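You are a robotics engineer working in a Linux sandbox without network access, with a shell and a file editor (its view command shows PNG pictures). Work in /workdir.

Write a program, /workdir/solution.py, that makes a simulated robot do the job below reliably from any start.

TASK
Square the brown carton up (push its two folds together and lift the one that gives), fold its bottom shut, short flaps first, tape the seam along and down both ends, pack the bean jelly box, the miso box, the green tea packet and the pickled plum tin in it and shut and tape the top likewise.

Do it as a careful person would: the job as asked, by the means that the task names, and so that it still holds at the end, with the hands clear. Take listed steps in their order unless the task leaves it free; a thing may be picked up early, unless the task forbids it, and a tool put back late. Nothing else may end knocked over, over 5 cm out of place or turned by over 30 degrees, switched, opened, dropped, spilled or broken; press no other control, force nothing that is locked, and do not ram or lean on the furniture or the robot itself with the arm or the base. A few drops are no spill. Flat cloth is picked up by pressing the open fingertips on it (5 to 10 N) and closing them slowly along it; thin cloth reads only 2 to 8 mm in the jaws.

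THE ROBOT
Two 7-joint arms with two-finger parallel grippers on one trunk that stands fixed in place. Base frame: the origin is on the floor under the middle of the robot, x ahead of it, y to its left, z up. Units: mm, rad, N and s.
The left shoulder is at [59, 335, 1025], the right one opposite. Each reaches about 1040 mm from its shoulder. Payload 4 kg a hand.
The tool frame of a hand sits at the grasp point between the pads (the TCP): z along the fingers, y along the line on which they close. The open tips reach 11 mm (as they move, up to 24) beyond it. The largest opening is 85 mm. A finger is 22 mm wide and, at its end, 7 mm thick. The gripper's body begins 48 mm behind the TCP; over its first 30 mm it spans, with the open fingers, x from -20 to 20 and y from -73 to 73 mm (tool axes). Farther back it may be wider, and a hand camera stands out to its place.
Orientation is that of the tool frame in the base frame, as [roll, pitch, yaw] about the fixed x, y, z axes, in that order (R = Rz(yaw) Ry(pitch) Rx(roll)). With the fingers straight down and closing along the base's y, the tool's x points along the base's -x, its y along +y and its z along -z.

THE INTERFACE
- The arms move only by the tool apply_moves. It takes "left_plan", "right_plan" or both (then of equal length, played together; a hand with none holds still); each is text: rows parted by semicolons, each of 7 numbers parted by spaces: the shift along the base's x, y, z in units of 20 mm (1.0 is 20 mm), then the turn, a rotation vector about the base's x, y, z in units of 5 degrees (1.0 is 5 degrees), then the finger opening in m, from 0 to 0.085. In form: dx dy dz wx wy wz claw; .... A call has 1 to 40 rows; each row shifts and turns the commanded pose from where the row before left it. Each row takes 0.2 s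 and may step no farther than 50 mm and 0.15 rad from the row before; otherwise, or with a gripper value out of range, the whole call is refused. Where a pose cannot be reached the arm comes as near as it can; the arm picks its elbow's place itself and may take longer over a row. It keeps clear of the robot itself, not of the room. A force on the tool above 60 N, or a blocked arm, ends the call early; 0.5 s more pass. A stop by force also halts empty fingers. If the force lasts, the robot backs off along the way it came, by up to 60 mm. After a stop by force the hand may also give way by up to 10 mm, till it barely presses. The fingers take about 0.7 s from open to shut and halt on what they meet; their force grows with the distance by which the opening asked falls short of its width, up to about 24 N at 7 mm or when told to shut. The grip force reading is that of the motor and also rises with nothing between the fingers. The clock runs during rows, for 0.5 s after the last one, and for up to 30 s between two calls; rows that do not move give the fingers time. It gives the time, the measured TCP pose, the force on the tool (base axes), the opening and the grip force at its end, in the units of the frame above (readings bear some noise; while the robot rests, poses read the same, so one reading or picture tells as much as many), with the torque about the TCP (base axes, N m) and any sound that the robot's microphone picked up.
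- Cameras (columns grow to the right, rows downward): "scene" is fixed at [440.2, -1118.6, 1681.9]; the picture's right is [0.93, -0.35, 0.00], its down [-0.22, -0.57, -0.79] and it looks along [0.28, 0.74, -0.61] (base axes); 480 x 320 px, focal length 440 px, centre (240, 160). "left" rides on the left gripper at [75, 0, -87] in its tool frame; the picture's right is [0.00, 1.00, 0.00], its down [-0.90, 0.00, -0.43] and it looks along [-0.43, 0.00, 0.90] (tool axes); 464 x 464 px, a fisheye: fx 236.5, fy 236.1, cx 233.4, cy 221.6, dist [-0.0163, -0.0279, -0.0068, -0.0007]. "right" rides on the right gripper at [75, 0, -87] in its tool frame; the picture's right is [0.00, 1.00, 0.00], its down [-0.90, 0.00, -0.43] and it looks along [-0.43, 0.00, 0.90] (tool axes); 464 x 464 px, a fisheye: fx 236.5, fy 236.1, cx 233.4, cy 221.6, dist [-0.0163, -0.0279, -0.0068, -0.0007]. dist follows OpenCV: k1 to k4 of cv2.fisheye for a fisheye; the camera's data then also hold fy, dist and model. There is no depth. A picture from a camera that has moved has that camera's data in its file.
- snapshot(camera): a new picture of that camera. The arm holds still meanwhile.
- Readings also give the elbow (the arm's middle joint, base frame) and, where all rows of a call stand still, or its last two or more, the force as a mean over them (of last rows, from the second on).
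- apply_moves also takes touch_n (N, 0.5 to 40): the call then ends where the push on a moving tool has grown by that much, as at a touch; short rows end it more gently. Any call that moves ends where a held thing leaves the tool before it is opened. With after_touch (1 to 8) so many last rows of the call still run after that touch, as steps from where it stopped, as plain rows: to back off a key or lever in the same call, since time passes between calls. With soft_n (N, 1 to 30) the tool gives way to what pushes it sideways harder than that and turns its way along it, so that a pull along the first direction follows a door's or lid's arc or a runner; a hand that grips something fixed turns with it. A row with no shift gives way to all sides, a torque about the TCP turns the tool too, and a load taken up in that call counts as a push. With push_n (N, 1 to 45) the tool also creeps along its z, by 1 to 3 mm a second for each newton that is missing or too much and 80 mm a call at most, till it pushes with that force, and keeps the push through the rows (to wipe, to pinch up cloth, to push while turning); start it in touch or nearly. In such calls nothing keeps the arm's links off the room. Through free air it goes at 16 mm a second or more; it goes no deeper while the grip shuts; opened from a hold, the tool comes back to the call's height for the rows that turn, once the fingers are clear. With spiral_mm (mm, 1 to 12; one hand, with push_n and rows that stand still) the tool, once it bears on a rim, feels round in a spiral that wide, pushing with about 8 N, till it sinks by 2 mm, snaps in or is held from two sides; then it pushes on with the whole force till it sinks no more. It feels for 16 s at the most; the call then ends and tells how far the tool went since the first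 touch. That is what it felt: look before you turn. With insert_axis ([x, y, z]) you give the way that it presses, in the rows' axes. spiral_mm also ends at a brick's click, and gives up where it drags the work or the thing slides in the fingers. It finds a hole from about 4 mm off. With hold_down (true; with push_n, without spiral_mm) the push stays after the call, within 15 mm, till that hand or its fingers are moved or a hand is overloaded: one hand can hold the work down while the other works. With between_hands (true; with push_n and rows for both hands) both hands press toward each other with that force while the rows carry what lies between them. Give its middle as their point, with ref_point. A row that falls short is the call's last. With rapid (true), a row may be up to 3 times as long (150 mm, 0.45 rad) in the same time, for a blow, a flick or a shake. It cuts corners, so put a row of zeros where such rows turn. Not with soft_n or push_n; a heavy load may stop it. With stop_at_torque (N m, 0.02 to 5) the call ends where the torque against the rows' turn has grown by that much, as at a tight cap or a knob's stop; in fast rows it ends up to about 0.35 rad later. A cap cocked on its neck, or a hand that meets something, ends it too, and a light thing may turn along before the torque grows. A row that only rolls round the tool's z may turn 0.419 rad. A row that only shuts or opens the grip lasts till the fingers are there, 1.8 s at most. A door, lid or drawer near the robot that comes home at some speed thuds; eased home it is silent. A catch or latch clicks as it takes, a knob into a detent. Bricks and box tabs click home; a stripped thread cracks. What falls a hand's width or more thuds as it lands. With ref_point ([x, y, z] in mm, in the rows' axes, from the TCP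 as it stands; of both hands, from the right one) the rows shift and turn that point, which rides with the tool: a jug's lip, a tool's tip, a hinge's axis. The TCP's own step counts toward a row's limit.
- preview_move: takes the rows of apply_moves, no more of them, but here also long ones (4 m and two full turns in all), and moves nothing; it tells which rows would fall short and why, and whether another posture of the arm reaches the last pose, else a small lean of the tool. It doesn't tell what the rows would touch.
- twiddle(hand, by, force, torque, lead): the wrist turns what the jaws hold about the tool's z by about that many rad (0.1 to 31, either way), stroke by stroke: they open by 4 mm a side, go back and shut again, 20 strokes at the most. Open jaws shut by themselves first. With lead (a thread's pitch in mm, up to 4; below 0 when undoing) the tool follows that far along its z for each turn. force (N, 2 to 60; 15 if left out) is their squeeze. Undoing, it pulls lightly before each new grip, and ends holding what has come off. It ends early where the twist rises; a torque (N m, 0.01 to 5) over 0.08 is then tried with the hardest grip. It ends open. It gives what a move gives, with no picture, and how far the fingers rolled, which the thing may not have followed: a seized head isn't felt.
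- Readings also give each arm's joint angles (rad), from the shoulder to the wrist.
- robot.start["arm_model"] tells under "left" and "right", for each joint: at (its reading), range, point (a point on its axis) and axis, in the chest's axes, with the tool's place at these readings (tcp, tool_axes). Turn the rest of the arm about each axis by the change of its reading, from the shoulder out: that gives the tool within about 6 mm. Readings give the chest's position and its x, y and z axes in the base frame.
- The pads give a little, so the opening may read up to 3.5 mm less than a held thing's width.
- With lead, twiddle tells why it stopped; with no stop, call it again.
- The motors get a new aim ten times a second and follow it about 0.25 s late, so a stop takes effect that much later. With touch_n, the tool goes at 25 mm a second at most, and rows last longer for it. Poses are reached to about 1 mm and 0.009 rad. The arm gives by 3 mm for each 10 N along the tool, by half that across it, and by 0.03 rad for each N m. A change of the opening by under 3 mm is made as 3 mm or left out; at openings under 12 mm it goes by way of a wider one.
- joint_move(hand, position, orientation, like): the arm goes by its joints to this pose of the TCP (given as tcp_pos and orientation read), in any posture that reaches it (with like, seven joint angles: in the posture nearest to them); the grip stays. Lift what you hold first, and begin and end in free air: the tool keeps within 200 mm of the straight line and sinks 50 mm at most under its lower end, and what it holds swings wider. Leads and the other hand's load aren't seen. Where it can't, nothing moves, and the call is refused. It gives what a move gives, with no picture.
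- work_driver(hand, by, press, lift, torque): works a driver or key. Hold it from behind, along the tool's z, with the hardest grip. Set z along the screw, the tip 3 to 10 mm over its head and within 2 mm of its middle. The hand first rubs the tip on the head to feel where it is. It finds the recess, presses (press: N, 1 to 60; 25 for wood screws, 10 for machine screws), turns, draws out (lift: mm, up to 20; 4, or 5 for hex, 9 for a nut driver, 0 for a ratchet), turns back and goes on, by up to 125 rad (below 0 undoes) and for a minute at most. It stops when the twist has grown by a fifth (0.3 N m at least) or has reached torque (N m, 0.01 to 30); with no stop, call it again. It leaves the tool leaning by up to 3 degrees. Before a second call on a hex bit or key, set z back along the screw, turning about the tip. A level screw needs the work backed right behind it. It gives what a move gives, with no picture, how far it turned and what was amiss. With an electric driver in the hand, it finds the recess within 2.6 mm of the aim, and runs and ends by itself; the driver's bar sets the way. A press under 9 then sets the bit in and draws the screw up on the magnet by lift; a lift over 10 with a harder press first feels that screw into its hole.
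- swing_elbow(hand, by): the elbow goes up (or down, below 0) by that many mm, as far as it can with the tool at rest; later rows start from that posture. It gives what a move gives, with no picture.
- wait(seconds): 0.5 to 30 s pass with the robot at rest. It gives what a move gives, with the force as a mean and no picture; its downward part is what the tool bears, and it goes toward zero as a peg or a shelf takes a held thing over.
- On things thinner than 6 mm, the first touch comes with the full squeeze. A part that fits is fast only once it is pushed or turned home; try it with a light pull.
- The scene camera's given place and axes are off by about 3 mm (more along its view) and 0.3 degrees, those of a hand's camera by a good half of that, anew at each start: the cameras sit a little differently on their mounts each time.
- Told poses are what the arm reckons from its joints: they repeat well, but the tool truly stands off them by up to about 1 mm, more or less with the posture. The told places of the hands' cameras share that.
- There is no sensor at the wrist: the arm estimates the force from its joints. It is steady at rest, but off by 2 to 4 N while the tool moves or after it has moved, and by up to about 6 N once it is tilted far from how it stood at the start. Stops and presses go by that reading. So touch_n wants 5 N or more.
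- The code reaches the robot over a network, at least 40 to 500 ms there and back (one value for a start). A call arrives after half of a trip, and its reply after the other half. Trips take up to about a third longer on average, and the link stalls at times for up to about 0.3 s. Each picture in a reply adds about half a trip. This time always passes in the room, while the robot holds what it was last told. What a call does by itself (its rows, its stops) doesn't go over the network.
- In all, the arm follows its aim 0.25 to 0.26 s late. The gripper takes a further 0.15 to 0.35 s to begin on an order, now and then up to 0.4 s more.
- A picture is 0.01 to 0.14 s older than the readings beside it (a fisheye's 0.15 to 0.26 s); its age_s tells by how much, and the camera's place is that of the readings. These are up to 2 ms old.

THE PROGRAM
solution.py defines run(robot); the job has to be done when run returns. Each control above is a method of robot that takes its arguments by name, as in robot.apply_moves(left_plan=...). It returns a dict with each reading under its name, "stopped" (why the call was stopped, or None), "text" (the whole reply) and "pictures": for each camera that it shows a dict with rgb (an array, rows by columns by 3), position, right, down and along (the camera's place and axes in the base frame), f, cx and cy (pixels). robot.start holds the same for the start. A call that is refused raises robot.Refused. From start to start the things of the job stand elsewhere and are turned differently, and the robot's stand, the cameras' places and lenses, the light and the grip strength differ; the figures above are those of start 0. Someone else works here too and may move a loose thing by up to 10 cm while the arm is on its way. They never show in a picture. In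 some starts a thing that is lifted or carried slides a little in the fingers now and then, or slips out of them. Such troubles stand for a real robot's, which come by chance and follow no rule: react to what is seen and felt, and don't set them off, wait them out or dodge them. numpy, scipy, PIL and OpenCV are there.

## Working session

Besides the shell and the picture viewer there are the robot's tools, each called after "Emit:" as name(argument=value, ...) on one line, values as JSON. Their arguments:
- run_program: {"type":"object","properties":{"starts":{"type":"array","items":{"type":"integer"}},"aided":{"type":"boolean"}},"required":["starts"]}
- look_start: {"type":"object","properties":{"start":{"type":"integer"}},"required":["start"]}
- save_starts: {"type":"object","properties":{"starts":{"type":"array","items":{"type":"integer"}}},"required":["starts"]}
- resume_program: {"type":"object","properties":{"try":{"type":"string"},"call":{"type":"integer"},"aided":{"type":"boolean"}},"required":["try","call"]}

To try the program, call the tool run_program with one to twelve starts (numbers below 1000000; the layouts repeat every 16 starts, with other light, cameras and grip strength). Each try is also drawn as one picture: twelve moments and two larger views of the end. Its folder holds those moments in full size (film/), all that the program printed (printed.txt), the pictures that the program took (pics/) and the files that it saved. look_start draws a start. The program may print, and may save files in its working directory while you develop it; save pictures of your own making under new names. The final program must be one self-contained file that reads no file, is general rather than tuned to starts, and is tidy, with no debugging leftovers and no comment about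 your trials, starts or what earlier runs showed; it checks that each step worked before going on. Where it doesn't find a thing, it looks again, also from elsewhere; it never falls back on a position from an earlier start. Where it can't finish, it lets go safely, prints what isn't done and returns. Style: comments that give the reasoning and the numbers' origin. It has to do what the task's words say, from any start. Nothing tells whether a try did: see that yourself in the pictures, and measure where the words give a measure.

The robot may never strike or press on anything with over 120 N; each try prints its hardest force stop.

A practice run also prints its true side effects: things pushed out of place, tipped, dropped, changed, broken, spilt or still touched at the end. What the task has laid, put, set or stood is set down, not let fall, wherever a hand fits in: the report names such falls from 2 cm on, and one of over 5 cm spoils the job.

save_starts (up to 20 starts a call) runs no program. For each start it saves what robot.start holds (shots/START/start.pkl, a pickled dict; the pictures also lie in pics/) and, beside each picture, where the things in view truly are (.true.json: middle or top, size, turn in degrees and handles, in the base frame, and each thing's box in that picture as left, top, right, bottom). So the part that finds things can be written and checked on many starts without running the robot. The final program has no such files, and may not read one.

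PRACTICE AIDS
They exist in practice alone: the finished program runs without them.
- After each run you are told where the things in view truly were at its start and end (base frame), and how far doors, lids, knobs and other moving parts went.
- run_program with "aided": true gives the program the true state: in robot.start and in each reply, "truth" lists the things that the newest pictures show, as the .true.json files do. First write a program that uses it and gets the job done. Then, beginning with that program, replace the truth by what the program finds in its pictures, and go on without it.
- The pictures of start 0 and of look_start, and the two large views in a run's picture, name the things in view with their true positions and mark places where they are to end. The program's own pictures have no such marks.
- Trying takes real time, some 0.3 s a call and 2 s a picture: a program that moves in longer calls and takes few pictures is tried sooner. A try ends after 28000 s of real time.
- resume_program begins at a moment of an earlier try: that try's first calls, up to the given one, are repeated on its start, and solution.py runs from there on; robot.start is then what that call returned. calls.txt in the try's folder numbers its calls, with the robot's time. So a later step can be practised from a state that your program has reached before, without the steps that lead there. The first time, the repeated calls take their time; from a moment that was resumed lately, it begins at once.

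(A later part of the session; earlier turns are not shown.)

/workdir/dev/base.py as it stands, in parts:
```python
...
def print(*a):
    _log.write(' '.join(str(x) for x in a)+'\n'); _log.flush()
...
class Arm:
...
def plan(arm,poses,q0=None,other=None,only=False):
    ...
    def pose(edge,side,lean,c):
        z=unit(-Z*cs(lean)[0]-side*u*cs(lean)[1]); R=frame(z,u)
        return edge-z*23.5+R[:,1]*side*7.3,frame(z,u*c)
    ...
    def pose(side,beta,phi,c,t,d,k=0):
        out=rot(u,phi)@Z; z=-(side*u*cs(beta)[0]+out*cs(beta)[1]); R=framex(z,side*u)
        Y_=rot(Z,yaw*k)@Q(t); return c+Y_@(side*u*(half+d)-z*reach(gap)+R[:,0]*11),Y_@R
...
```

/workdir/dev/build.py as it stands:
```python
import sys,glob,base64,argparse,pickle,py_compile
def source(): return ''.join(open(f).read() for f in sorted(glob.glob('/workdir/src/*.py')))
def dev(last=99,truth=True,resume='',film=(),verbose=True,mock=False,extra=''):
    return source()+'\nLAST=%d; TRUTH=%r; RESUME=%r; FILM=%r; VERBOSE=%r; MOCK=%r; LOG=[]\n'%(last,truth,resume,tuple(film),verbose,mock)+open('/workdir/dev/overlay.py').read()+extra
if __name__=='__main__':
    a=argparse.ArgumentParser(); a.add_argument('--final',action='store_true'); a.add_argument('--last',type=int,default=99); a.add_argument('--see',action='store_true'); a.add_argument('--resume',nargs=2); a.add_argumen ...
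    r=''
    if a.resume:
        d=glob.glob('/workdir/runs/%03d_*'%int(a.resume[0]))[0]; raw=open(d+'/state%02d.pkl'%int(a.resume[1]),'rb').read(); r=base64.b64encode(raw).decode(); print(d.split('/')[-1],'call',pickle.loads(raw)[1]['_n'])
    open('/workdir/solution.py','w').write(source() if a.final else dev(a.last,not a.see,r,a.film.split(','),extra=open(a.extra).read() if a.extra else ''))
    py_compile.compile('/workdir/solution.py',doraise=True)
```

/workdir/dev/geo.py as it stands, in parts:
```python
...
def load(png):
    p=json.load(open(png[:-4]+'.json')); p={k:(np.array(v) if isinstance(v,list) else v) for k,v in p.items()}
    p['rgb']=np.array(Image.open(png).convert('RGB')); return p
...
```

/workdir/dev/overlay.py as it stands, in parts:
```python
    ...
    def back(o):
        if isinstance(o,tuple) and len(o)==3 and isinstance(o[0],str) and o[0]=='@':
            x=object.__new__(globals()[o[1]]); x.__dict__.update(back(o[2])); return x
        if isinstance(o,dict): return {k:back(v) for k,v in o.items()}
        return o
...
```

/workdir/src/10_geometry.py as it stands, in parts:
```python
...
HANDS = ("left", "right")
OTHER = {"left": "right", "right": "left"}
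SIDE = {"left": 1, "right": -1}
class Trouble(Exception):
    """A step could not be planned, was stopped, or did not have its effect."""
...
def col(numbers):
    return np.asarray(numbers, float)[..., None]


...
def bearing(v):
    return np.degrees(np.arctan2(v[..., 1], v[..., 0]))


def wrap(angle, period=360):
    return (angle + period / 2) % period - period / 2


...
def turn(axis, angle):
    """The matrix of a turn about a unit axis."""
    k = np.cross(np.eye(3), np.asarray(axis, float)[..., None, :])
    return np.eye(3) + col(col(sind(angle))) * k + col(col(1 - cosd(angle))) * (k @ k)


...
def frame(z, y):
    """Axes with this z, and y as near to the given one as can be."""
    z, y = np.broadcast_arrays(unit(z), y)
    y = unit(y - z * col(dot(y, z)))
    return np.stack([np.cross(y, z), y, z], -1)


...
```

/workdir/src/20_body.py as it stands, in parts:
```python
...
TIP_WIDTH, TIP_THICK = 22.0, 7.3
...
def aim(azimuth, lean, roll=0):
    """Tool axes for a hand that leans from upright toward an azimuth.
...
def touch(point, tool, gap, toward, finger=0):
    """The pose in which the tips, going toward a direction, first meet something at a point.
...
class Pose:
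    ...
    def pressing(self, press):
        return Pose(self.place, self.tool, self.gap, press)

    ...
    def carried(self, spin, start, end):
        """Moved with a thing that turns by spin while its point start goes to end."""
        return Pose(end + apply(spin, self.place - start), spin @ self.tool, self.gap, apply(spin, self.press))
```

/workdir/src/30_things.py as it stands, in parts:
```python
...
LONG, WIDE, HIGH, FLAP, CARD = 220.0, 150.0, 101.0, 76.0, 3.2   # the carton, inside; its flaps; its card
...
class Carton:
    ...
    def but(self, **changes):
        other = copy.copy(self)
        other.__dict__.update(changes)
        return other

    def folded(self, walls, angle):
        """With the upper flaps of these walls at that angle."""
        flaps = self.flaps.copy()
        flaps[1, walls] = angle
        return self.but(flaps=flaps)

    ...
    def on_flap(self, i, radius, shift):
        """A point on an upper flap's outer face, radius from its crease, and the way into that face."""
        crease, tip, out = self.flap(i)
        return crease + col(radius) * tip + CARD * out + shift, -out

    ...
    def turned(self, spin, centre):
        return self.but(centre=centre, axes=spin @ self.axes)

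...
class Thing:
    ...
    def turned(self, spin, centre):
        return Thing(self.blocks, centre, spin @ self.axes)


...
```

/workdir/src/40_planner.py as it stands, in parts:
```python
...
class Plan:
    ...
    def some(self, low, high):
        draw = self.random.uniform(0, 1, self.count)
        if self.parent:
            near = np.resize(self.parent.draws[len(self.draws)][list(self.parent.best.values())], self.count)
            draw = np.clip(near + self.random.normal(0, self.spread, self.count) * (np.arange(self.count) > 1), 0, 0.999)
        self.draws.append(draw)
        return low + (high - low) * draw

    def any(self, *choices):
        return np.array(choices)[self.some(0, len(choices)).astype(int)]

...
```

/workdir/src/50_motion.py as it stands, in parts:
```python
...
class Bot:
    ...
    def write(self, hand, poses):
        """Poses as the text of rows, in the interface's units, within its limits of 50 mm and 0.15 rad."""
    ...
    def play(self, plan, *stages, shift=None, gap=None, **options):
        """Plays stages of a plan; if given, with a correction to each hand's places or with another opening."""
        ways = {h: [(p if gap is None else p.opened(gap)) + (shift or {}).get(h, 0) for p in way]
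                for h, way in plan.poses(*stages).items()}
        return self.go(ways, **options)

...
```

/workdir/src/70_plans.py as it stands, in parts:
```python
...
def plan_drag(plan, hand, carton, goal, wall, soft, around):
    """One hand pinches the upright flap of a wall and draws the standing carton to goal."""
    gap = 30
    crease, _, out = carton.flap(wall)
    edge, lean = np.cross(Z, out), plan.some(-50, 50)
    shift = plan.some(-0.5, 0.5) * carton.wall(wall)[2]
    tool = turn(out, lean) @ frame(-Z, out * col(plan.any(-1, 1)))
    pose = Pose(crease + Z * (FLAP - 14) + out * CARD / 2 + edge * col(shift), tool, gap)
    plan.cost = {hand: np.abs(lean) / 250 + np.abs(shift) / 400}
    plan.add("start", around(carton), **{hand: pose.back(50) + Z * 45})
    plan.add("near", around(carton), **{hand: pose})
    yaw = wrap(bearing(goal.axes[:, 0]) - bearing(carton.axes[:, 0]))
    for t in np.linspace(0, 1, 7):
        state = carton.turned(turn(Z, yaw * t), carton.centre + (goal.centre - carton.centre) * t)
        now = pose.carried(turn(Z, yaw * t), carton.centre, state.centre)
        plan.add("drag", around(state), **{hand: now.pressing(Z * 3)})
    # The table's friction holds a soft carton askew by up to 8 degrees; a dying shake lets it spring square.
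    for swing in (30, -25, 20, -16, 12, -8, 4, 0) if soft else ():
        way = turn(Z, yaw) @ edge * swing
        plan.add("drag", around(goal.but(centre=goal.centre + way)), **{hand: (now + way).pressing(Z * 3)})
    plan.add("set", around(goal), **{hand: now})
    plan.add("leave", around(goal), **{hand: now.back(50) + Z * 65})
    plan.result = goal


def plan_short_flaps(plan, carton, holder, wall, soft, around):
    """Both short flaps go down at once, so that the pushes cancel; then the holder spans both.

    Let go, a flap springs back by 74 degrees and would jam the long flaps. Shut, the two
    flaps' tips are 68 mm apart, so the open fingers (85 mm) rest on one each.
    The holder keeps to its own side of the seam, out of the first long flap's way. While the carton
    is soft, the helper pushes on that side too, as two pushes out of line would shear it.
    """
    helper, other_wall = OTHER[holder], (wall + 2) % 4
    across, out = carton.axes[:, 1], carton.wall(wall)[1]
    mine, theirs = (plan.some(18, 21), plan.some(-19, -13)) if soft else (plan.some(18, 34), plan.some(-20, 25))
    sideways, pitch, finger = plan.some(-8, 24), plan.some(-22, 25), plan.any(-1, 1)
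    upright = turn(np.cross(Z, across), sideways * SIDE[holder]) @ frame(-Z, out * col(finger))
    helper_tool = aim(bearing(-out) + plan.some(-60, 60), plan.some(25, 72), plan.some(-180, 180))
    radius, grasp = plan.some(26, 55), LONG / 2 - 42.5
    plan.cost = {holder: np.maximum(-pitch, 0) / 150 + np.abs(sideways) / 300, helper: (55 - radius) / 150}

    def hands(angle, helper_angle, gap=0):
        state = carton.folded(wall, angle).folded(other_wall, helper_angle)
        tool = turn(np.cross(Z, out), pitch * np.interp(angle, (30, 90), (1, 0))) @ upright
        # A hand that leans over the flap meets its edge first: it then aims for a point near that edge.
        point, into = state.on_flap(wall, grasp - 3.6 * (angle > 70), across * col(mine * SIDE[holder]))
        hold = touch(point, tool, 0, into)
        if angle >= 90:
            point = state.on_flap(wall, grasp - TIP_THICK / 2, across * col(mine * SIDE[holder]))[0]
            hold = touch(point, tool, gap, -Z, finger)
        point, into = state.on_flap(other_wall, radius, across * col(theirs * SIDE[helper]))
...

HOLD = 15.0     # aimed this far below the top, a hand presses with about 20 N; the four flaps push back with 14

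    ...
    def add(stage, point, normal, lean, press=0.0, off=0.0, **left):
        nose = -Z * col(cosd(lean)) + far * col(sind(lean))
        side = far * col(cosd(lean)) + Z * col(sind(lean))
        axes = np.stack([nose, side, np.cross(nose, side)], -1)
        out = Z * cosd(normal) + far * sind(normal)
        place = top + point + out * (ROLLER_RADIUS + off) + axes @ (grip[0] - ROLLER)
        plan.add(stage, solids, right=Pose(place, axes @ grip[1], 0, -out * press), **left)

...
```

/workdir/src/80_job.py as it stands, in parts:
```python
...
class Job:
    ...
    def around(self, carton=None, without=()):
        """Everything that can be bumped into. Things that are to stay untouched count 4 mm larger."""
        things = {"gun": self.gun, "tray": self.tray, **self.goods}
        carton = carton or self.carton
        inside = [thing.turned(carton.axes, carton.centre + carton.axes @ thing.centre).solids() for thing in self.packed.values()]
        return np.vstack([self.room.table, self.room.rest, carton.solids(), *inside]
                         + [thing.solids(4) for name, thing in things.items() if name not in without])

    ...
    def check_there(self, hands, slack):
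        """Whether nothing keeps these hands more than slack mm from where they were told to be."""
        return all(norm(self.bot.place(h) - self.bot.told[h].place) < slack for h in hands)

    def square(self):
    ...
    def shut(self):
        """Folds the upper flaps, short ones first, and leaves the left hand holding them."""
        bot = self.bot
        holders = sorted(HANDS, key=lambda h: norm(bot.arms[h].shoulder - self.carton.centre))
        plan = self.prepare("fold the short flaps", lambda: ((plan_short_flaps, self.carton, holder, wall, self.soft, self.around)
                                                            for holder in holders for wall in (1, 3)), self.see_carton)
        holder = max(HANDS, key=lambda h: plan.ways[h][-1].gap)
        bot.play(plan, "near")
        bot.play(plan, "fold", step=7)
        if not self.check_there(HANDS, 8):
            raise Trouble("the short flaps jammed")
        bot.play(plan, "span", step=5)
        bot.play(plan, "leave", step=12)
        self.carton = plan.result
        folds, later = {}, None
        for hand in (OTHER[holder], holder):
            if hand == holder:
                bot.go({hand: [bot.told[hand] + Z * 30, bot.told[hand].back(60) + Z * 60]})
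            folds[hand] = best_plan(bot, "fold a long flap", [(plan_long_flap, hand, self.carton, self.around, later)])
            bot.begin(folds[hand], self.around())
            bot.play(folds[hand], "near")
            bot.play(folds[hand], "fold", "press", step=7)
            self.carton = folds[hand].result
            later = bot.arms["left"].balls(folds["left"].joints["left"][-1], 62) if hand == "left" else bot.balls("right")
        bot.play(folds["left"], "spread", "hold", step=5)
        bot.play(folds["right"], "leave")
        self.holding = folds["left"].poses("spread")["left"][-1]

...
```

View /workdir/tmp/m.png

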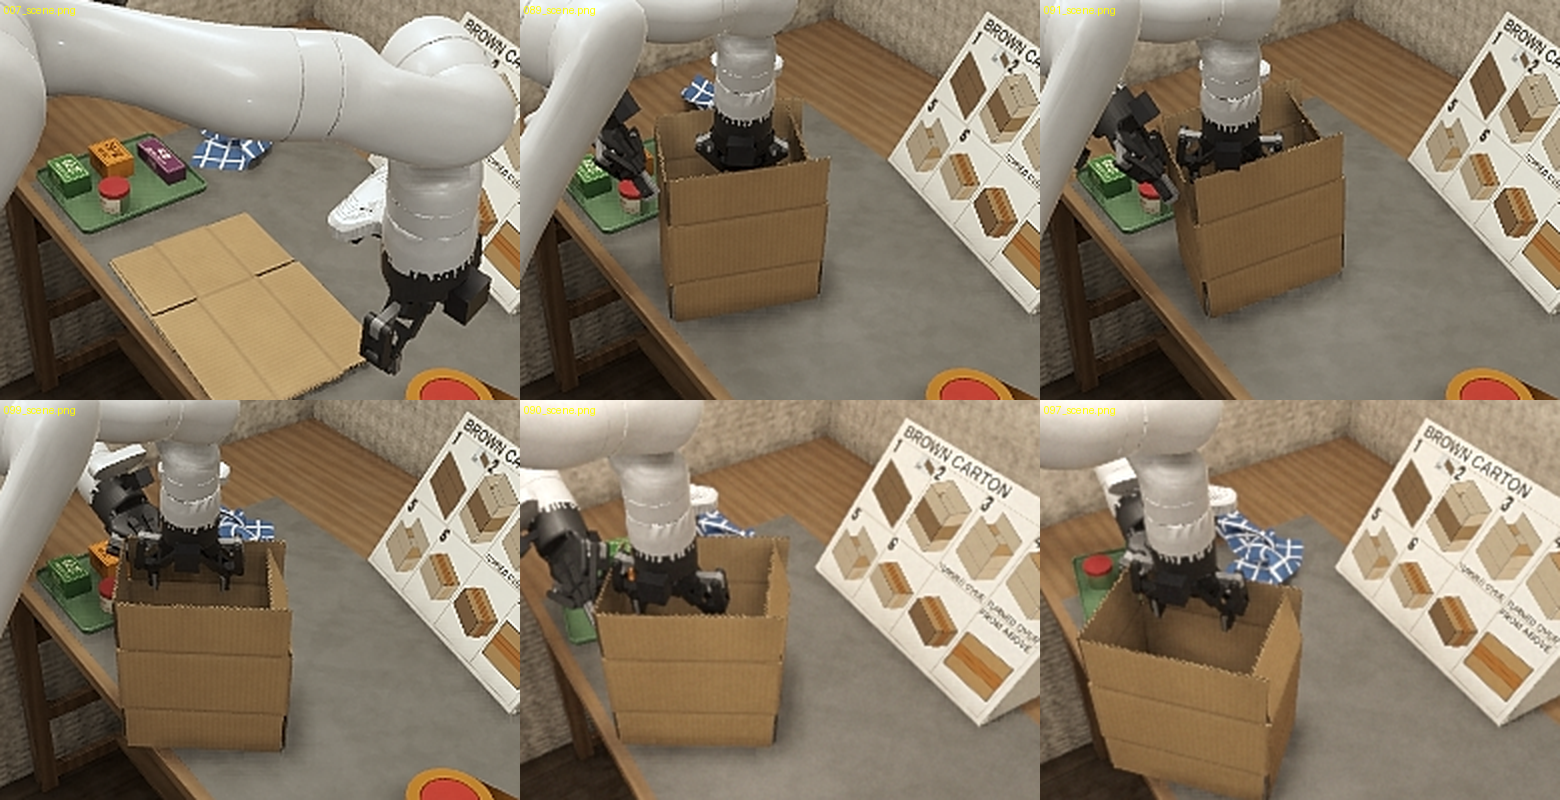

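```bash
cd /workdir; for d in runs/030_start1 runs/030_start4; do grep -n "==\|carton off\|plan" $d/log.txt | head -20 | cut -c1-170; done; python3 - <<'E'
import pickle,glob
for d in ('030_start1','030_start4','029_start4'):
    print(d)
    for f in sorted(glob.glob('/workdir/runs/%s/shot*.pkl'%d))[:24]:
        s=pickle.load(open(f,'rb')); T=s['truth']; w=[(n[13:],t['now']) for n,t in T.items() if 'wall' in n and 'now' in t]
        if w: print('  ',s['n'],s['cam'],s['step'][:20],w[0])
E
cat runs/030_start4/calls.txt | sed -n '28,45p' | cut -c1-100
```

```text
1:== 0 find the things  call 0  t=0
3: plan look =1.00 1.00 0s ['l az160 ln15']
4: plan look =1.00 1.00 0s ['r az-174 ln18']
5:== 1 choose where to work  call 5  t=6
7:== 2 bring the carton within reach  call 5  t=6
8: plan square the carton =0.74 0.74 3s ['l az99 ln34', 'r az-107 ln41']
9:== 3 square the carton  call 5  t=6
10: plan square the carton =0.75 0.74>0.74>0.75>0.75 21s ['l az91 ln33', 'r az-105 ln41']
21:   carton off by [-1.9 -3.3 -0. ] 0.9 deg lewa=91.1
22:== 4 stand the carton bottom up  call 27  t=101
23: plan turn the carton =0.98 0.98 1s ['r az-122 ln51', 'l az94 ln49']
31:   carton off by [-5.4 -0.5 -0.4] 2.7 deg lewa=86.9
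32:== 5 put it in place  call 43  t=131
33: plan move the carton =1.00 1.00 1s ['r az141 ln4']
40:   carton off by [ 5.  -4.5  0. ] 0.1 deg lewa=81.8
41:== 6 shut the bottom  call 57  t=158
42: plan fold the short flaps =1.00 1.00 3s ['r az-128 ln9', 'l az89 ln62']
50: plan fold a long flap =0.49 room:left>0.36>0.48>0.49>0.49 3s ['l az86 ln65']
56: plan fold a long flap =1.00 1.00 1s ['r az-137 ln34']
64:== 7 take the tape gun  call 85  t=229
1:== 0 find the things  call 0  t=0
3: plan look =1.00 1.00 0s ['l az169 ln15']
4: plan look =1.00 1.00 0s ['r az-155 ln15']
5:== 1 choose where to work  call 6  t=10
7:== 2 bring the carton within reach  call 6  t=10
8: plan square the carton =0.75 0.75 4s ['l az108 ln34', 'r az-98 ln41']
9:== 3 square the carton  call 6  t=10
10: plan square the carton =0.75 0.75>0.73>0.75>0.75 22s ['l az98 ln31', 'r az-93 ln41']
21:   carton off by [ 1.1 -5.9 -0. ] 0.2 deg lewa=92.2
22:== 4 stand the carton bottom up  call 29  t=108
23: plan turn the carton =1.00 reach:right>reach:right 1.00 2s ['l az74 ln51', 'r az-87 ln46']
30:   carton off by [ 2.  -0.7 -0.4] 1.5 deg lewa=85.8
31:== 5 put it in place  call 41  t=132
32: plan move the carton =1.00 1.00 1s ['r az150 ln2']
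39:   carton off by [ 3.2 -1.9  0. ] 0.1 deg lewa=82.7
40:== 6 shut the bottom  call 60  t=174
41: plan fold the short flaps =0.83 0.81>0.83 5s ['r az-119 ln14', 'l az114 ln41']
49: plan fold a long flap =1.00 1.00 0s ['l az96 ln63']
54: plan fold a long flap =1.00 1.00 1s ['r az-119 ln52']
030_start1
   2 left find the things ('back wall', 178.0)
   4 right find the things ('right wall', 2.0)
   5 scene find the things ('right wall', 2.0)
   14 left square the carton ('right wall', 2.0)
   15 right square the carton ('left wall', 2.0)
   26 left square the carton ('left wall', 91.1)
   27 right square the carton ('left wall', 91.1)
   35 left stand the carton bot ('right wall', 91.1)
   36 right stand the carton bot ('right wall', 91.1)
   42 left stand the carton bot ('right wall', 86.9)
   43 right stand the carton bot ('right wall', 86.9)
   49 left put it in place ('left wall', 86.9)
   50 right put it in place ('left wall', 86.9)
   56 left put it in place ('left wall', 81.8)
   57 right put it in place ('left wall', 81.8)
   63 left shut the bottom ('left wall', 81.8)
   64 right shut the bottom ('left wall', 81.8)
   67 scene shut the bottom ('left wall', 83.8)
   69 scene shut the bottom ('left wall', 83.8)
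   75 scene shut the bottom ('back wall', 91.4)
   82 scene shut the bottom ('back wall', 104.3)
   84 scene shut the bottom ('back wall', 103.1)
   97 right take the tape gun ('back wall', 103.1)
   100 scene take the tape gun ('back wall', 103.1)
030_start4
   3 left find the things ('back wall', 178.0)
   5 right find the things ('right wall', 2.0)
   6 scene find the things ('right wall', 2.0)
   15 left square the carton ('right wall', 2.0)
   16 right square the carton ('left wall', 2.0)
   28 left square the carton ('left wall', 92.2)
   29 right square the carton ('left wall', 92.2)
   33 left stand the carton bot ('left wall', 92.2)
   34 right stand the carton bot ('left wall', 92.2)
   40 left stand the carton bot ('left wall', 85.8)
   41 right stand the carton bot ('left wall', 85.8)
   52 left put it in place ('left wall', 85.8)
   53 right put it in place ('left wall', 85.8)
   59 left put it in place ('left wall', 82.7)
   60 right put it in place ('left wall', 82.7)
   65 left shut the bottom ('left wall', 82.7)
   66 right shut the bottom ('left wall', 82.7)
   69 scene shut the bottom ('left wall', 84.7)
   71 scene shut the bottom ('left wall', 84.0)
   78 scene shut the bottom ('back wall', 87.8)
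029_start4
   3 left find the things ('back wall', 178.0)
   5 right find the things ('right wall', 2.0)
   6 scene find the things ('right wall', 2.0)
   15 left square the carton ('right wall', 2.0)
   16 right square the carton ('left wall', 2.0)
   28 left square the carton ('left wall', 91.9)
   29 right square the carton ('left wall', 91.9)
   35 left stand the carton bot ('right wall', 91.9)
   36 right stand the carton bot ('right wall', 91.9)
   40 scene stand the carton bot ('right wall', 89.6)
   43 left stand the carton bot ('right wall', 90.3)
   44 right stand the carton bot ('right wall', 90.3)
   50 left put it in place ('right wall', 90.3)
   51 right put it in place ('right wall', 90.3)
   57 left put it in place ('left wall', 82.7)
   58 right put it in place ('left wall', 82.7)
   65 left shut the bottom ('left wall', 82.7)
   66 right shut the bottom ('left wall', 82.7)
   69 scene shut the bottom ('left wall', 78.1)
   71 scene shut the bottom ('left wall', 81.4)
   77 scene shut the bottom ('back wall', 92.6)
   85 scene shut the bottom ('back wall', 90.0)
   87 scene shut the bottom ('back wall', 90.7)
   100 right take the tape gun ('back wall', 90.2)
28 107.6 s snapshot
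29 108.0 s snapshot
30 111.9 s apply_moves
31 114.4 s joint_move
32 116.0 s joint_move
33 116.1 s snapshot
34 116.5 s snapshot
35 118.5 s apply_moves
36 120.3 s apply_moves
37 126.9 s apply_moves
38 129.8 s apply_moves
39 131.6 s apply_moves
40 131.7 s snapshot
41 132.2 s snapshot
42 134.2 s joint_move
43 136.8 s joint_move
44 139.3 s joint_move
45 141.8 s joint_move
```

```bash
cd /workdir; python3 - <<'E'
import pickle,glob
for d in sorted(glob.glob('/workdir/runs/02[4-9]*')):
    o=[];last=None
    for f in sorted(glob.glob(d+'/shot*.pkl')):
        s=pickle.load(open(f,'rb')); T=s['truth']; w=[(180-t['now'] if 'back' in n else t['now']) for n,t in T.items() if 'wall' in n and 'now' in t]
        if w and (w[0]!=last): o.append('%d:%s:%.1f'%(s['n'],s['step'][:6],w[0])); last=w[0]
    print(d[-10:],' '.join(o))
E
grep -h "##\|carton off" runs/02[6-8]*/log.txt | cut -c1-140 | head -40
```

```text
024_start4 
025_start1 
025_start4 
026_start1 2:find t:2.0 22:square:25.3 24:square:96.3 28:square:90.7 30:square:81.2 40:stand :81.9 42:stand :84.3 45:stand :83.6 57:put it:76.8 60:put it:76.7
026_start4 3:find t:2.0 20:square:25.7 22:square:99.6 26:square:91.6 28:square:81.0 40:stand :81.5 42:stand :82.5 45:stand :84.2 61:put it:85.5 64:put it:85.4
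027_start1 2:find t:2.0 24:square:78.3 41:stand :66.9 59:put it:67.9
027_start4 3:find t:2.0 26:square:80.1 40:stand :79.3 57:put it:75.0 68:shut t:71.6 70:shut t:74.2
028_start1 2:find t:2.0 24:square:135.0 30:square:86.7 35:square:135.0 43:square:89.6 48:square:135.0 50:square:135.1 54:square:89.2 59:square:135.0 65:square:89.6
029_start1 2:find t:2.0 26:square:91.2 39:stand :85.7 42:stand :86.7 59:put it:82.4 72:shut t:76.6 74:shut t:79.6 80:shut t:88.0 88:shut t:85.7 90:shut t:90.1
029_start4 3:find t:2.0 28:square:91.9 40:stand :89.6 43:stand :90.3 57:put it:82.7 69:shut t:78.1 71:shut t:81.4 77:shut t:87.4 85:shut t:90.0 87:shut t:89.3 100:take t:89.8
      ## ('crack',) lewa=25.3 [668.0, -105.0, 742.0] tilt 0
      ## ('raise',) lewa=96.3 [670.0, -109.0, 743.0] tilt 1
      ## ('beyond',) lewa=90.7 [668.0, -114.0, 742.0] tilt 0
   carton off by [ 1.7 -8.4 -0.6] 1.1 deg lewa=81.2
      ## ('take',) lewa=81.9 None tilt None
      ## ('turn',) lewa=84.3 [597.0, -28.0, 892.0] tilt 90
      ## ('drag', 'set') lewa=76.8 [595.0, -138.0, 867.0] tilt 90
   carton off by [ 5.8 -6.7 -0. ] 0.3 deg lewa=76.7
      ## ('crack',) lewa=25.7 [659.0, -31.0, 742.0] tilt 0
      ## ('raise',) lewa=99.6 [653.0, -30.0, 747.0] tilt 3
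      ## ('beyond',) lewa=91.6 [655.0, -37.0, 742.0] tilt 0
   carton off by [ -2.2 -11.3  -0.7] 0.1 deg lewa=81
      ## ('take',) lewa=81.5 [657.0, -36.0, 742.0] tilt 0
      ## ('turn',) lewa=82.6 [578.0, 32.0, 893.0] tilt 89
      ## ('drag', 'set') lewa=85.5 [590.0, -72.0, 866.0] tilt 90
   carton off by [ 1.2  1.9 -0. ] 1.2 deg lewa=85.4
   carton off by [ -3.2 -13.9  -1.2] 0.1 deg lewa=78.3
   carton off by [-1.   3.9 -0.4] 3.2 deg lewa=66.9 frbofl=1
   carton off by [-2.   1.5 -0. ] 0.3 deg lewa=67.9
   carton off by [ 0.6 -9.8 -1. ] 0.2 deg lewa=80.1
   carton off by [ 4.5 -4.3  0. ] 0.3 deg lewa=75
      ## ('fold',) lebofl=60.9 ribofl=64 lewa=71.6 frbofl=-29.3 babofl=-33 [596.0, -76.0, 866.0] tilt 90
      ## ('span',) lebofl=66.2 ribofl=67 lewa=74.2 babofl=-32.6 frbofl=-31.8 batofl=3.2 [598.0, -78.0, 866.0] tilt 90
      ## 135 lewa=135 [665.0, -114.0, 742.0] tilt 0
      ## pressed lewa=135 [670.0, -108.0, 742.0] tilt 0
      ## free lewa=86.7 [666.0, -114.0, 742.0] tilt 0
      ## later lewa=86.7 [666.0, -114.0, 742.0] tilt 0
      ## 135 lewa=135 [667.0, -115.0, 742.0] tilt 0
      ## pressed lewa=135 [671.0, -109.0, 742.0] tilt 0
      ## held lewa=135 [672.0, -106.0, 742.0] tilt 0
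      ## free lewa=89.6 [666.0, -115.0, 742.0] tilt 0
      ## later lewa=89.6 [666.0, -115.0, 742.0] tilt 0
      ## 135 lewa=135 [669.0, -114.0, 742.0] tilt 0
      ## pressed lewa=135.1 [677.0, -103.0, 742.0] tilt 0
      ## free lewa=89.2 [668.0, -114.0, 742.0] tilt 0
      ## later lewa=89.2 [668.0, -114.0, 742.0] tilt 0
      ## 135 lewa=135 [671.0, -114.0, 742.0] tilt 0
      ## pressed lewa=135 [676.0, -108.0, 742.0] tilt 0
      ## free lewa=89.6 [670.0, -114.0, 742.0] tilt 0
      ## later lewa=89.6 [670.0, -114.0, 742.0] tilt 0
```

```bash
cd /workdir; python3 - <<'E'
p='src/70_plans.py'; s=open(p).read()
a=s.index('    yaw = wrap(bearing(goal.axes[:, 0]) - bearing(carton.axes[:, 0]))\n    for t in np.linspace(0, 1, 7):')
b=s.index('HOLD = 15.0')
s=s[:a]+'''    yaw = wrap(bearing(goal.axes[:, 0]) - bearing(carton.axes[:, 0]))
    # A soft carton's creases pull it 8 degrees toward flat, about as far as friction can hold it either
    # way. So the last 45 mm go along the pinched wall, in the sense in which the lagging walls square it.
    before = goal.centre - turn(Z, yaw) @ edge * (-45 if wall % 2 else 45) * soft
    for t, centre in [(t, carton.centre + (before - carton.centre) * t) for t in np.linspace(0, 1, 7)] + [(1, goal.centre)]:
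        now = pose.carried(turn(Z, yaw * t), carton.centre, centre)
        plan.add("drag", around(carton.turned(turn(Z, yaw * t), centre)), **{hand: now.pressing(Z * 3)})
    plan.add("set", around(goal), **{hand: now})
    plan.add("leave", around(goal), **{hand: now.back(50) + Z * 65})
    plan.result = goal


def plan_short_flaps(plan, carton, holder, wall, around):
    """The holder folds one short flap, the helper the other; then the holder's open fingers span both.

    A flap takes 3 N and the carton slides at less than 1 N: so the helper backs the carton during
    the first fold, and the holder's press keeps it in place during the second.
    Let go, a flap springs back by 74 degrees and would jam the long flaps. Shut, the two
    flaps' tips are 68 mm apart, so the open fingers (85 mm) rest on one each.
    The holder keeps to its own side of the seam, out of the first long flap's way.
    """
    helper, other_wall = OTHER[holder], (wall + 2) % 4
    across, out = carton.axes[:, 1], carton.axes[:, 0] * (2 - wall)
    mine, theirs = across * col(plan.some(18, 30) * SIDE[holder]), across * col(plan.some(-20, 25) * SIDE[helper])
    sideways, pitch, finger = plan.some(-8, 24), plan.some(-22, 25), plan.any(-1, 1)
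    upright = turn(np.cross(Z, across), sideways * SIDE[holder]) @ frame(-Z, out * col(finger))
    helper_tool = aim(bearing(-out) + plan.some(-60, 60), plan.some(25, 72), plan.some(-180, 180))
    radius, grasp = plan.some(42, 60), LONG / 2 - (85 + TIP_THICK) / 2 - 2
    plan.cost = {holder: np.maximum(-pitch, 0) / 150 + np.abs(sideways) / 300, helper: (60 - radius) / 150}

    def state(first, second):
        # The fingertip's way is that for a square carton, so its friction draws the walls square.
        return carton.but(skew=np.interp(first, (10, 50), (carton.skew, 90))).folded(wall, first).folded(other_wall, second)

    def hold(angle, gap=0):
        tool = turn(np.cross(Z, out), pitch * np.interp(angle, (30, 90), (1, 0))) @ upright
        point, into = state(angle, 0).on_flap(wall, grasp + 4 * (angle < 90), mine)
        return touch(point, tool, gap, into, finger * (angle >= 90)).pressing(-Z * np.interp(gap, (60, 85), (3, 6)) * angle / 90)

    def push(first, second, radius, shift):
        point, into = state(first, second).on_flap(other_wall, radius, shift)
        return touch(point, helper_tool, 0, into).pressing(-Z * second / 30)

    brace = push(0, 0, 14, mine)
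    plan.add("start", around(carton), **{holder: hold(0) + out * 35 + Z * 75, helper: brace - out * 45 + Z * 75})
    plan.add("near", around(carton), **{holder: hold(0) + out * 15, helper: brace - out * 15})
    for angle in (0, 12, 25, 38, 51, 64, 77, 92):
        plan.add("first", around(state(angle, 0)), **{holder: hold(angle), helper: brace})
    plan.add("shift", around(state(92, 0)), **{helper: brace - out * 10})
    plan.add("shift", around(state(92, 0)), **{helper: push(92, 0, radius, theirs) - out * 10})
    # The helper's flap dips, so that the holder's free finger passes over its edge.
    for angle in (0, 12, 25, 38, 51, 64, 77, 90, 102):
        plan.add("second", around(state(92, angle)), **{helper: push(92, angle, radius, theirs)})
    for gap in (14, 28, 42, 56, 70, 85):
        plan.add("span", around(state(92, 102)), **{holder: hold(92, gap)})
    plan.result, last = state(92, 92), push(92, 92, radius, theirs).pressing(0 * Z)
    plan.add("leave", around(plan.result), **{helper: last - out * 8 + Z * 6})
    plan.add("leave", around(plan.result), **{helper: last.back(40) - out * 40 + Z * 15})
    plan.add("leave", around(plan.result), **{helper: last.back(80) - out * 50 + Z * 60})


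'''+s[b:]
open(p,'w').write(s)
p='src/80_job.py'; s=open(p).read()
s=s.replace("holder, wall, self.soft, self.around)","holder, wall, self.around)")
s=s.replace('''        bot.play(plan, "fold", step=7)
        if not self.check_there(HANDS, 8):
            raise Trouble("the short flaps jammed")
''','''        bot.play(plan, "first", step=7)
        bot.play(plan, "shift", step=12)
        bot.play(plan, "second", step=7)
        if not self.check_there(HANDS, 9):
            raise Trouble("the short flaps jammed")
''')
open(p,'w').write(s)
E
time python3 dev/mock.py 4,1 6; grep -A1 "short" tmp/mock1.txt tmp/mock4.txt | cut -c1-250
```

```text
 4 spot [618.5 -13.2 740. ] -30.0 6:fold=0.61 | == END call 68 t=223  (59s)
 1 spot [621. -85. 740.] -39.0  | == END call 66 t=216  (54s)
tmp/mock1.txt: plan fold the short flaps =0.72 0.67>0.69>0.71>0.72 27s ['r az-128 ln4', 'l az154 ln56']
tmp/mock1.txt- plan fold a long flap =1.00 1.00 1s ['l az94 ln53']
--
tmp/mock4.txt: plan fold the short flaps =0.61 0.15>0.53>0.59>0.61 reach:left>reach:left reach:left>reach:left reach:right>reach:right 32s ['r az-119 ln5', 'l az150 ln50']
tmp/mock4.txt-      why: 0.61 r reach start0 ; 0.61 r first4 [-7 -3  8] s12 ; 0.64 apart leave30 [ 7 -4 -4]-[  7 -67 -40]
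real	1m0.249s
user	1m50.781s
sys	0m2.117s
```

```bash
cd /workdir; sed -i 's/plan.add("first", around(state(angle, 0)), \*\*{holder: hold(angle), helper: brace})/plan.add("first", around(state(max(angle, 8), 0)), **{holder: hold(angle), helper: brace})/' src/70_plans.py; python3 dev/build.py --last 9 --film first,second,leave,press,hold,on,off,cut
```

```text
(no output)
```

Emit:
run_program(starts=[4,1], aided=true)

```text
start 4: the program ran to its end; ended at 362 s after 146 calls; force stops 0; side effects: none; picture: runs/031_start4/film.png
truly, at the start (base frame, mm): brown carton middle [657.0, -30.0, 742.0], turned -94.0 degrees; bean jelly box middle [741.0, 259.0, 758.0], turned -91.0 degrees; brown carton inside top [613.0, -27.0, 818.0], turned -94.0 degrees; miso box middle [664.0, 301.0, 764.0], turned -91.0 degrees; green tea packet middle [582.0, 302.0, 762.0], turned -91.0 degrees; pickled plum tin middle [618.0, 205.0, 765.0], turned -91.0 degrees; brown carton back bottom flap middle [558.0, -173.0, 751.0], turned to 0.0 degrees (shut 90.0, open 0.0); brown carton front bottom flap middle [569.0, -24.0, 742.0], turned to 0.0 degrees (shut 90.0, open 0.0); brown carton back wall middle [647.0, -180.0, 751.0], turned to 178.0 degrees (shut 90.0, open 0.0); green tray middle [659.0, 261.0, 747.0], turned -91.0 degrees; brown carton left bottom flap middle [575.0, 11.0, 748.0], turned to 0.0 degrees (shut 90.0, open 0.0); brown carton left wall middle [660.0, 5.0, 748.0], turned to 2.0 degrees (shut 90.0, open 0.0); brown carton back top flap middle [735.0, -186.0, 751.0], turned to 0.0 degrees (shut 90.0, open 0.0); brown carton front top flap middle [746.0, -36.0, 742.0], turned to 0.0 degrees (shut 90.0, open 0.0); brown carton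 left top flap middle [745.0, -1.0, 748.0], turned to 0.0 degrees (shut 90.0, open 0.0); red tape gun middle [705.0, -434.0, 769.0], turned -8.0 degrees
truly, at the end (base frame, mm): brown carton middle [413.0, 143.0, 2.0], turned 168.0 degrees; bean jelly box middle [741.0, 259.0, 758.0], turned -91.0 degrees; brown carton inside top [422.0, 187.0, 78.0], turned 168.0 degrees; miso box middle [664.0, 301.0, 764.0], turned -91.0 degrees; green tea packet middle [582.0, 302.0, 762.0], turned -91.0 degrees; pickled plum tin middle [618.0, 205.0, 765.0], turned -91.0 degrees; red tape gun middle [707.0, -434.0, 769.0], turned -8.0 degrees; green tray middle [659.0, 261.0, 747.0], turned -91.0 degrees; yellow t-shirt middle [885.0, -608.0, 772.0], its own corners (two of the hem, then the upper outer ends) [[879.0, -529.0, 741.0], [888.0, -602.0, 741.0], [786.0, -657.0, 741.0], [961.0, -554.0, 741.0]], the middle of its top edge [861.0, -692.0, 745.0], 20% lying open
truly, parts that move: brown carton back bottom flap turns from 90 (shut) to 0 (open) degrees: 0 at the start, -9.7 to 1.7 on the way, 1.7 at the end; brown carton front bottom flap turns from 90 (shut) to 0 (open) degrees: 0 at the start, -1.7 to 0.2 on the way, -1.2 at the end; brown carton back wall turns from 90 (shut) to 0 (open) degrees: 178 at the start, 45 to 178 on the way, 91.8 at the end; brown carton left bottom flap turns from 90 (shut) to 0 (open) degrees: 0 at the start, -8.1 to 2.9 on the way, 1.2 at the end; brown carton left wall turns from 90 (shut) to 0 (open) degrees: 2 at the start, 2 to 135 on the way, 88.2 at the end; brown carton back top flap turns from 90 (shut) to 0 (open) degrees: 0 at the start, -0.6 to 1.4 on the way, -0.6 at the end; brown carton front top flap turns from 90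 (shut) to 0 (open) degrees: 0 at the start, -0.1 to 1.5 on the way, 1.5 at the end; brown carton left top flap turns from 90 (shut) to 0 (open) degrees: 0 at the start, 0 to 0.2 on the way, 0.2 at the end

start 1: the program ran to its end; ended at 402 s after 168 calls; force stops 0; side effects: none; picture: runs/031_start1/film.png
truly, at the start (base frame, mm): bean jelly box middle [635.0, 127.0, 758.0], turned 168.0 degrees; brown carton inside top [623.0, -94.0, 818.0], turned -104.0 degrees; miso box middle [691.0, 195.0, 764.0], turned 168.0 degrees; green tea packet middle [708.0, 275.0, 762.0], turned 168.0 degrees; pickled plum tin middle [606.0, 258.0, 765.0], turned 168.0 degrees; green tray middle [653.0, 207.0, 747.0], turned 168.0 degrees; brown carton back bottom flap middle [545.0, -230.0, 751.0], turned to 0.0 degrees (shut 90.0, open 0.0); brown carton front bottom flap middle [580.0, -84.0, 742.0], turned to 0.0 degrees (shut 90.0, open 0.0); brown carton back wall middle [631.0, -251.0, 751.0], turned to 178.0 degrees (shut 90.0, open 0.0); brown carton left bottom flap middle [592.0, -51.0, 748.0], turned to 0.0 degrees (shut 90.0, open 0.0); brown carton left wall middle [675.0, -71.0, 748.0], turned to 2.0 degrees (shut 90.0, open 0.0); brown carton back top flap middle [718.0, -271.0, 751.0], turned to 0.0 degrees (shut 90.0, open 0.0)
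truly, at the end (base frame, mm): brown carton middle [482.0, -208.0, 866.0], turned -42.0 degrees; bean jelly box middle [635.0, 127.0, 758.0], turned 168.0 degrees; brown carton inside top [533.0, -151.0, 911.0], turned -42.0 degrees; miso box middle [691.0, 195.0, 764.0], turned 168.0 degrees; green tea packet middle [708.0, 275.0, 762.0], turned 168.0 degrees; pickled plum tin middle [606.0, 258.0, 765.0], turned 168.0 degrees; red tape gun middle [698.0, -474.0, 769.0], turned 11.0 degrees; brown carton left bottom flap middle [461.0, -88.0, 951.0], turned to -0.0 degrees (shut 90.0, open 0.0); brown carton right wall middle [627.0, -238.0, 866.0], turned to 77.2 degrees (shut 90.0, open 0.0); brown carton right bottom flap middle [616.0, -222.0, 946.0], turned to 30.9 degrees (shut 90.0, open 0.0); brown carton back bottom flap middle [608.0, -116.0, 955.0], turned to -5.0 degrees (shut 90.0, open 0.0); brown carton right top flap middle [627.0, -238.0, 782.0], turned to -0.0 degrees (shut 90.0, open 0.0); brown carton front bottom flap middle [482.0, -208.0, 955.0], turned to -0.0 degrees (shut 90.0, open 0.0); brown carton left wall middle [461.0, -88.0, 866.0], turned to 77.2 degrees (shut 90.0, open 0.0); brown carton back wall middle [606.0, -118.0, 866.0], turned to 102.8 degrees (shut 90.0, open 0.0); yellow t-shirt middle [885.0, -708.0, 772.0], its own corners (two of the hem, then the upper outer ends) [[879.0, -629.0, 741.0], [888.0, -702.0, 741.0], [786.0, -757.0, 741.0], [961.0, -654.0, 741.0]], the middle of its top edge [861.0, -792.0, 745.0], 20% lying open
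truly, parts that move: brown carton back bottom flap turns from 90 (shut) to 0 (open) degrees: 0 at the start, -16.2 to 0 on the way, -5 at the end; brown carton front bottom flap turns from 90 (shut) to 0 (open) degrees: 0 at the start, 0 to 6.8 on the way, -0 at the end; brown carton back wall turns from 90 (shut) to 0 (open) degrees: 178 at the start, 45 to 178 on the way, 102.8 at the end; brown carton left bottom flap turns from 90 (shut) to 0 (open) degrees: 0 at the start, -14.1 to 7.6 on the way, -0 at the end; brown carton left wall turns from 90 (shut) to 0 (open) degrees: 2 at the start, 2 to 135 on the way, 77.2 at the end; brown carton back top flap turns from 90 (shut) to 0 (open) degrees: 0 at the start, 0 to 2.5 on the way, 0.5 at the end; brown carton left top flap turns from 90 (shut) to 0 (open) degrees: 0 at the start, 0 to 0 on the way, 0 at the end; brown carton front top flap turns from 90 (shut) to 0 (open) degrees: 0 at the start, -5.9 to 2.9 on the way, 0.6 at the end
```

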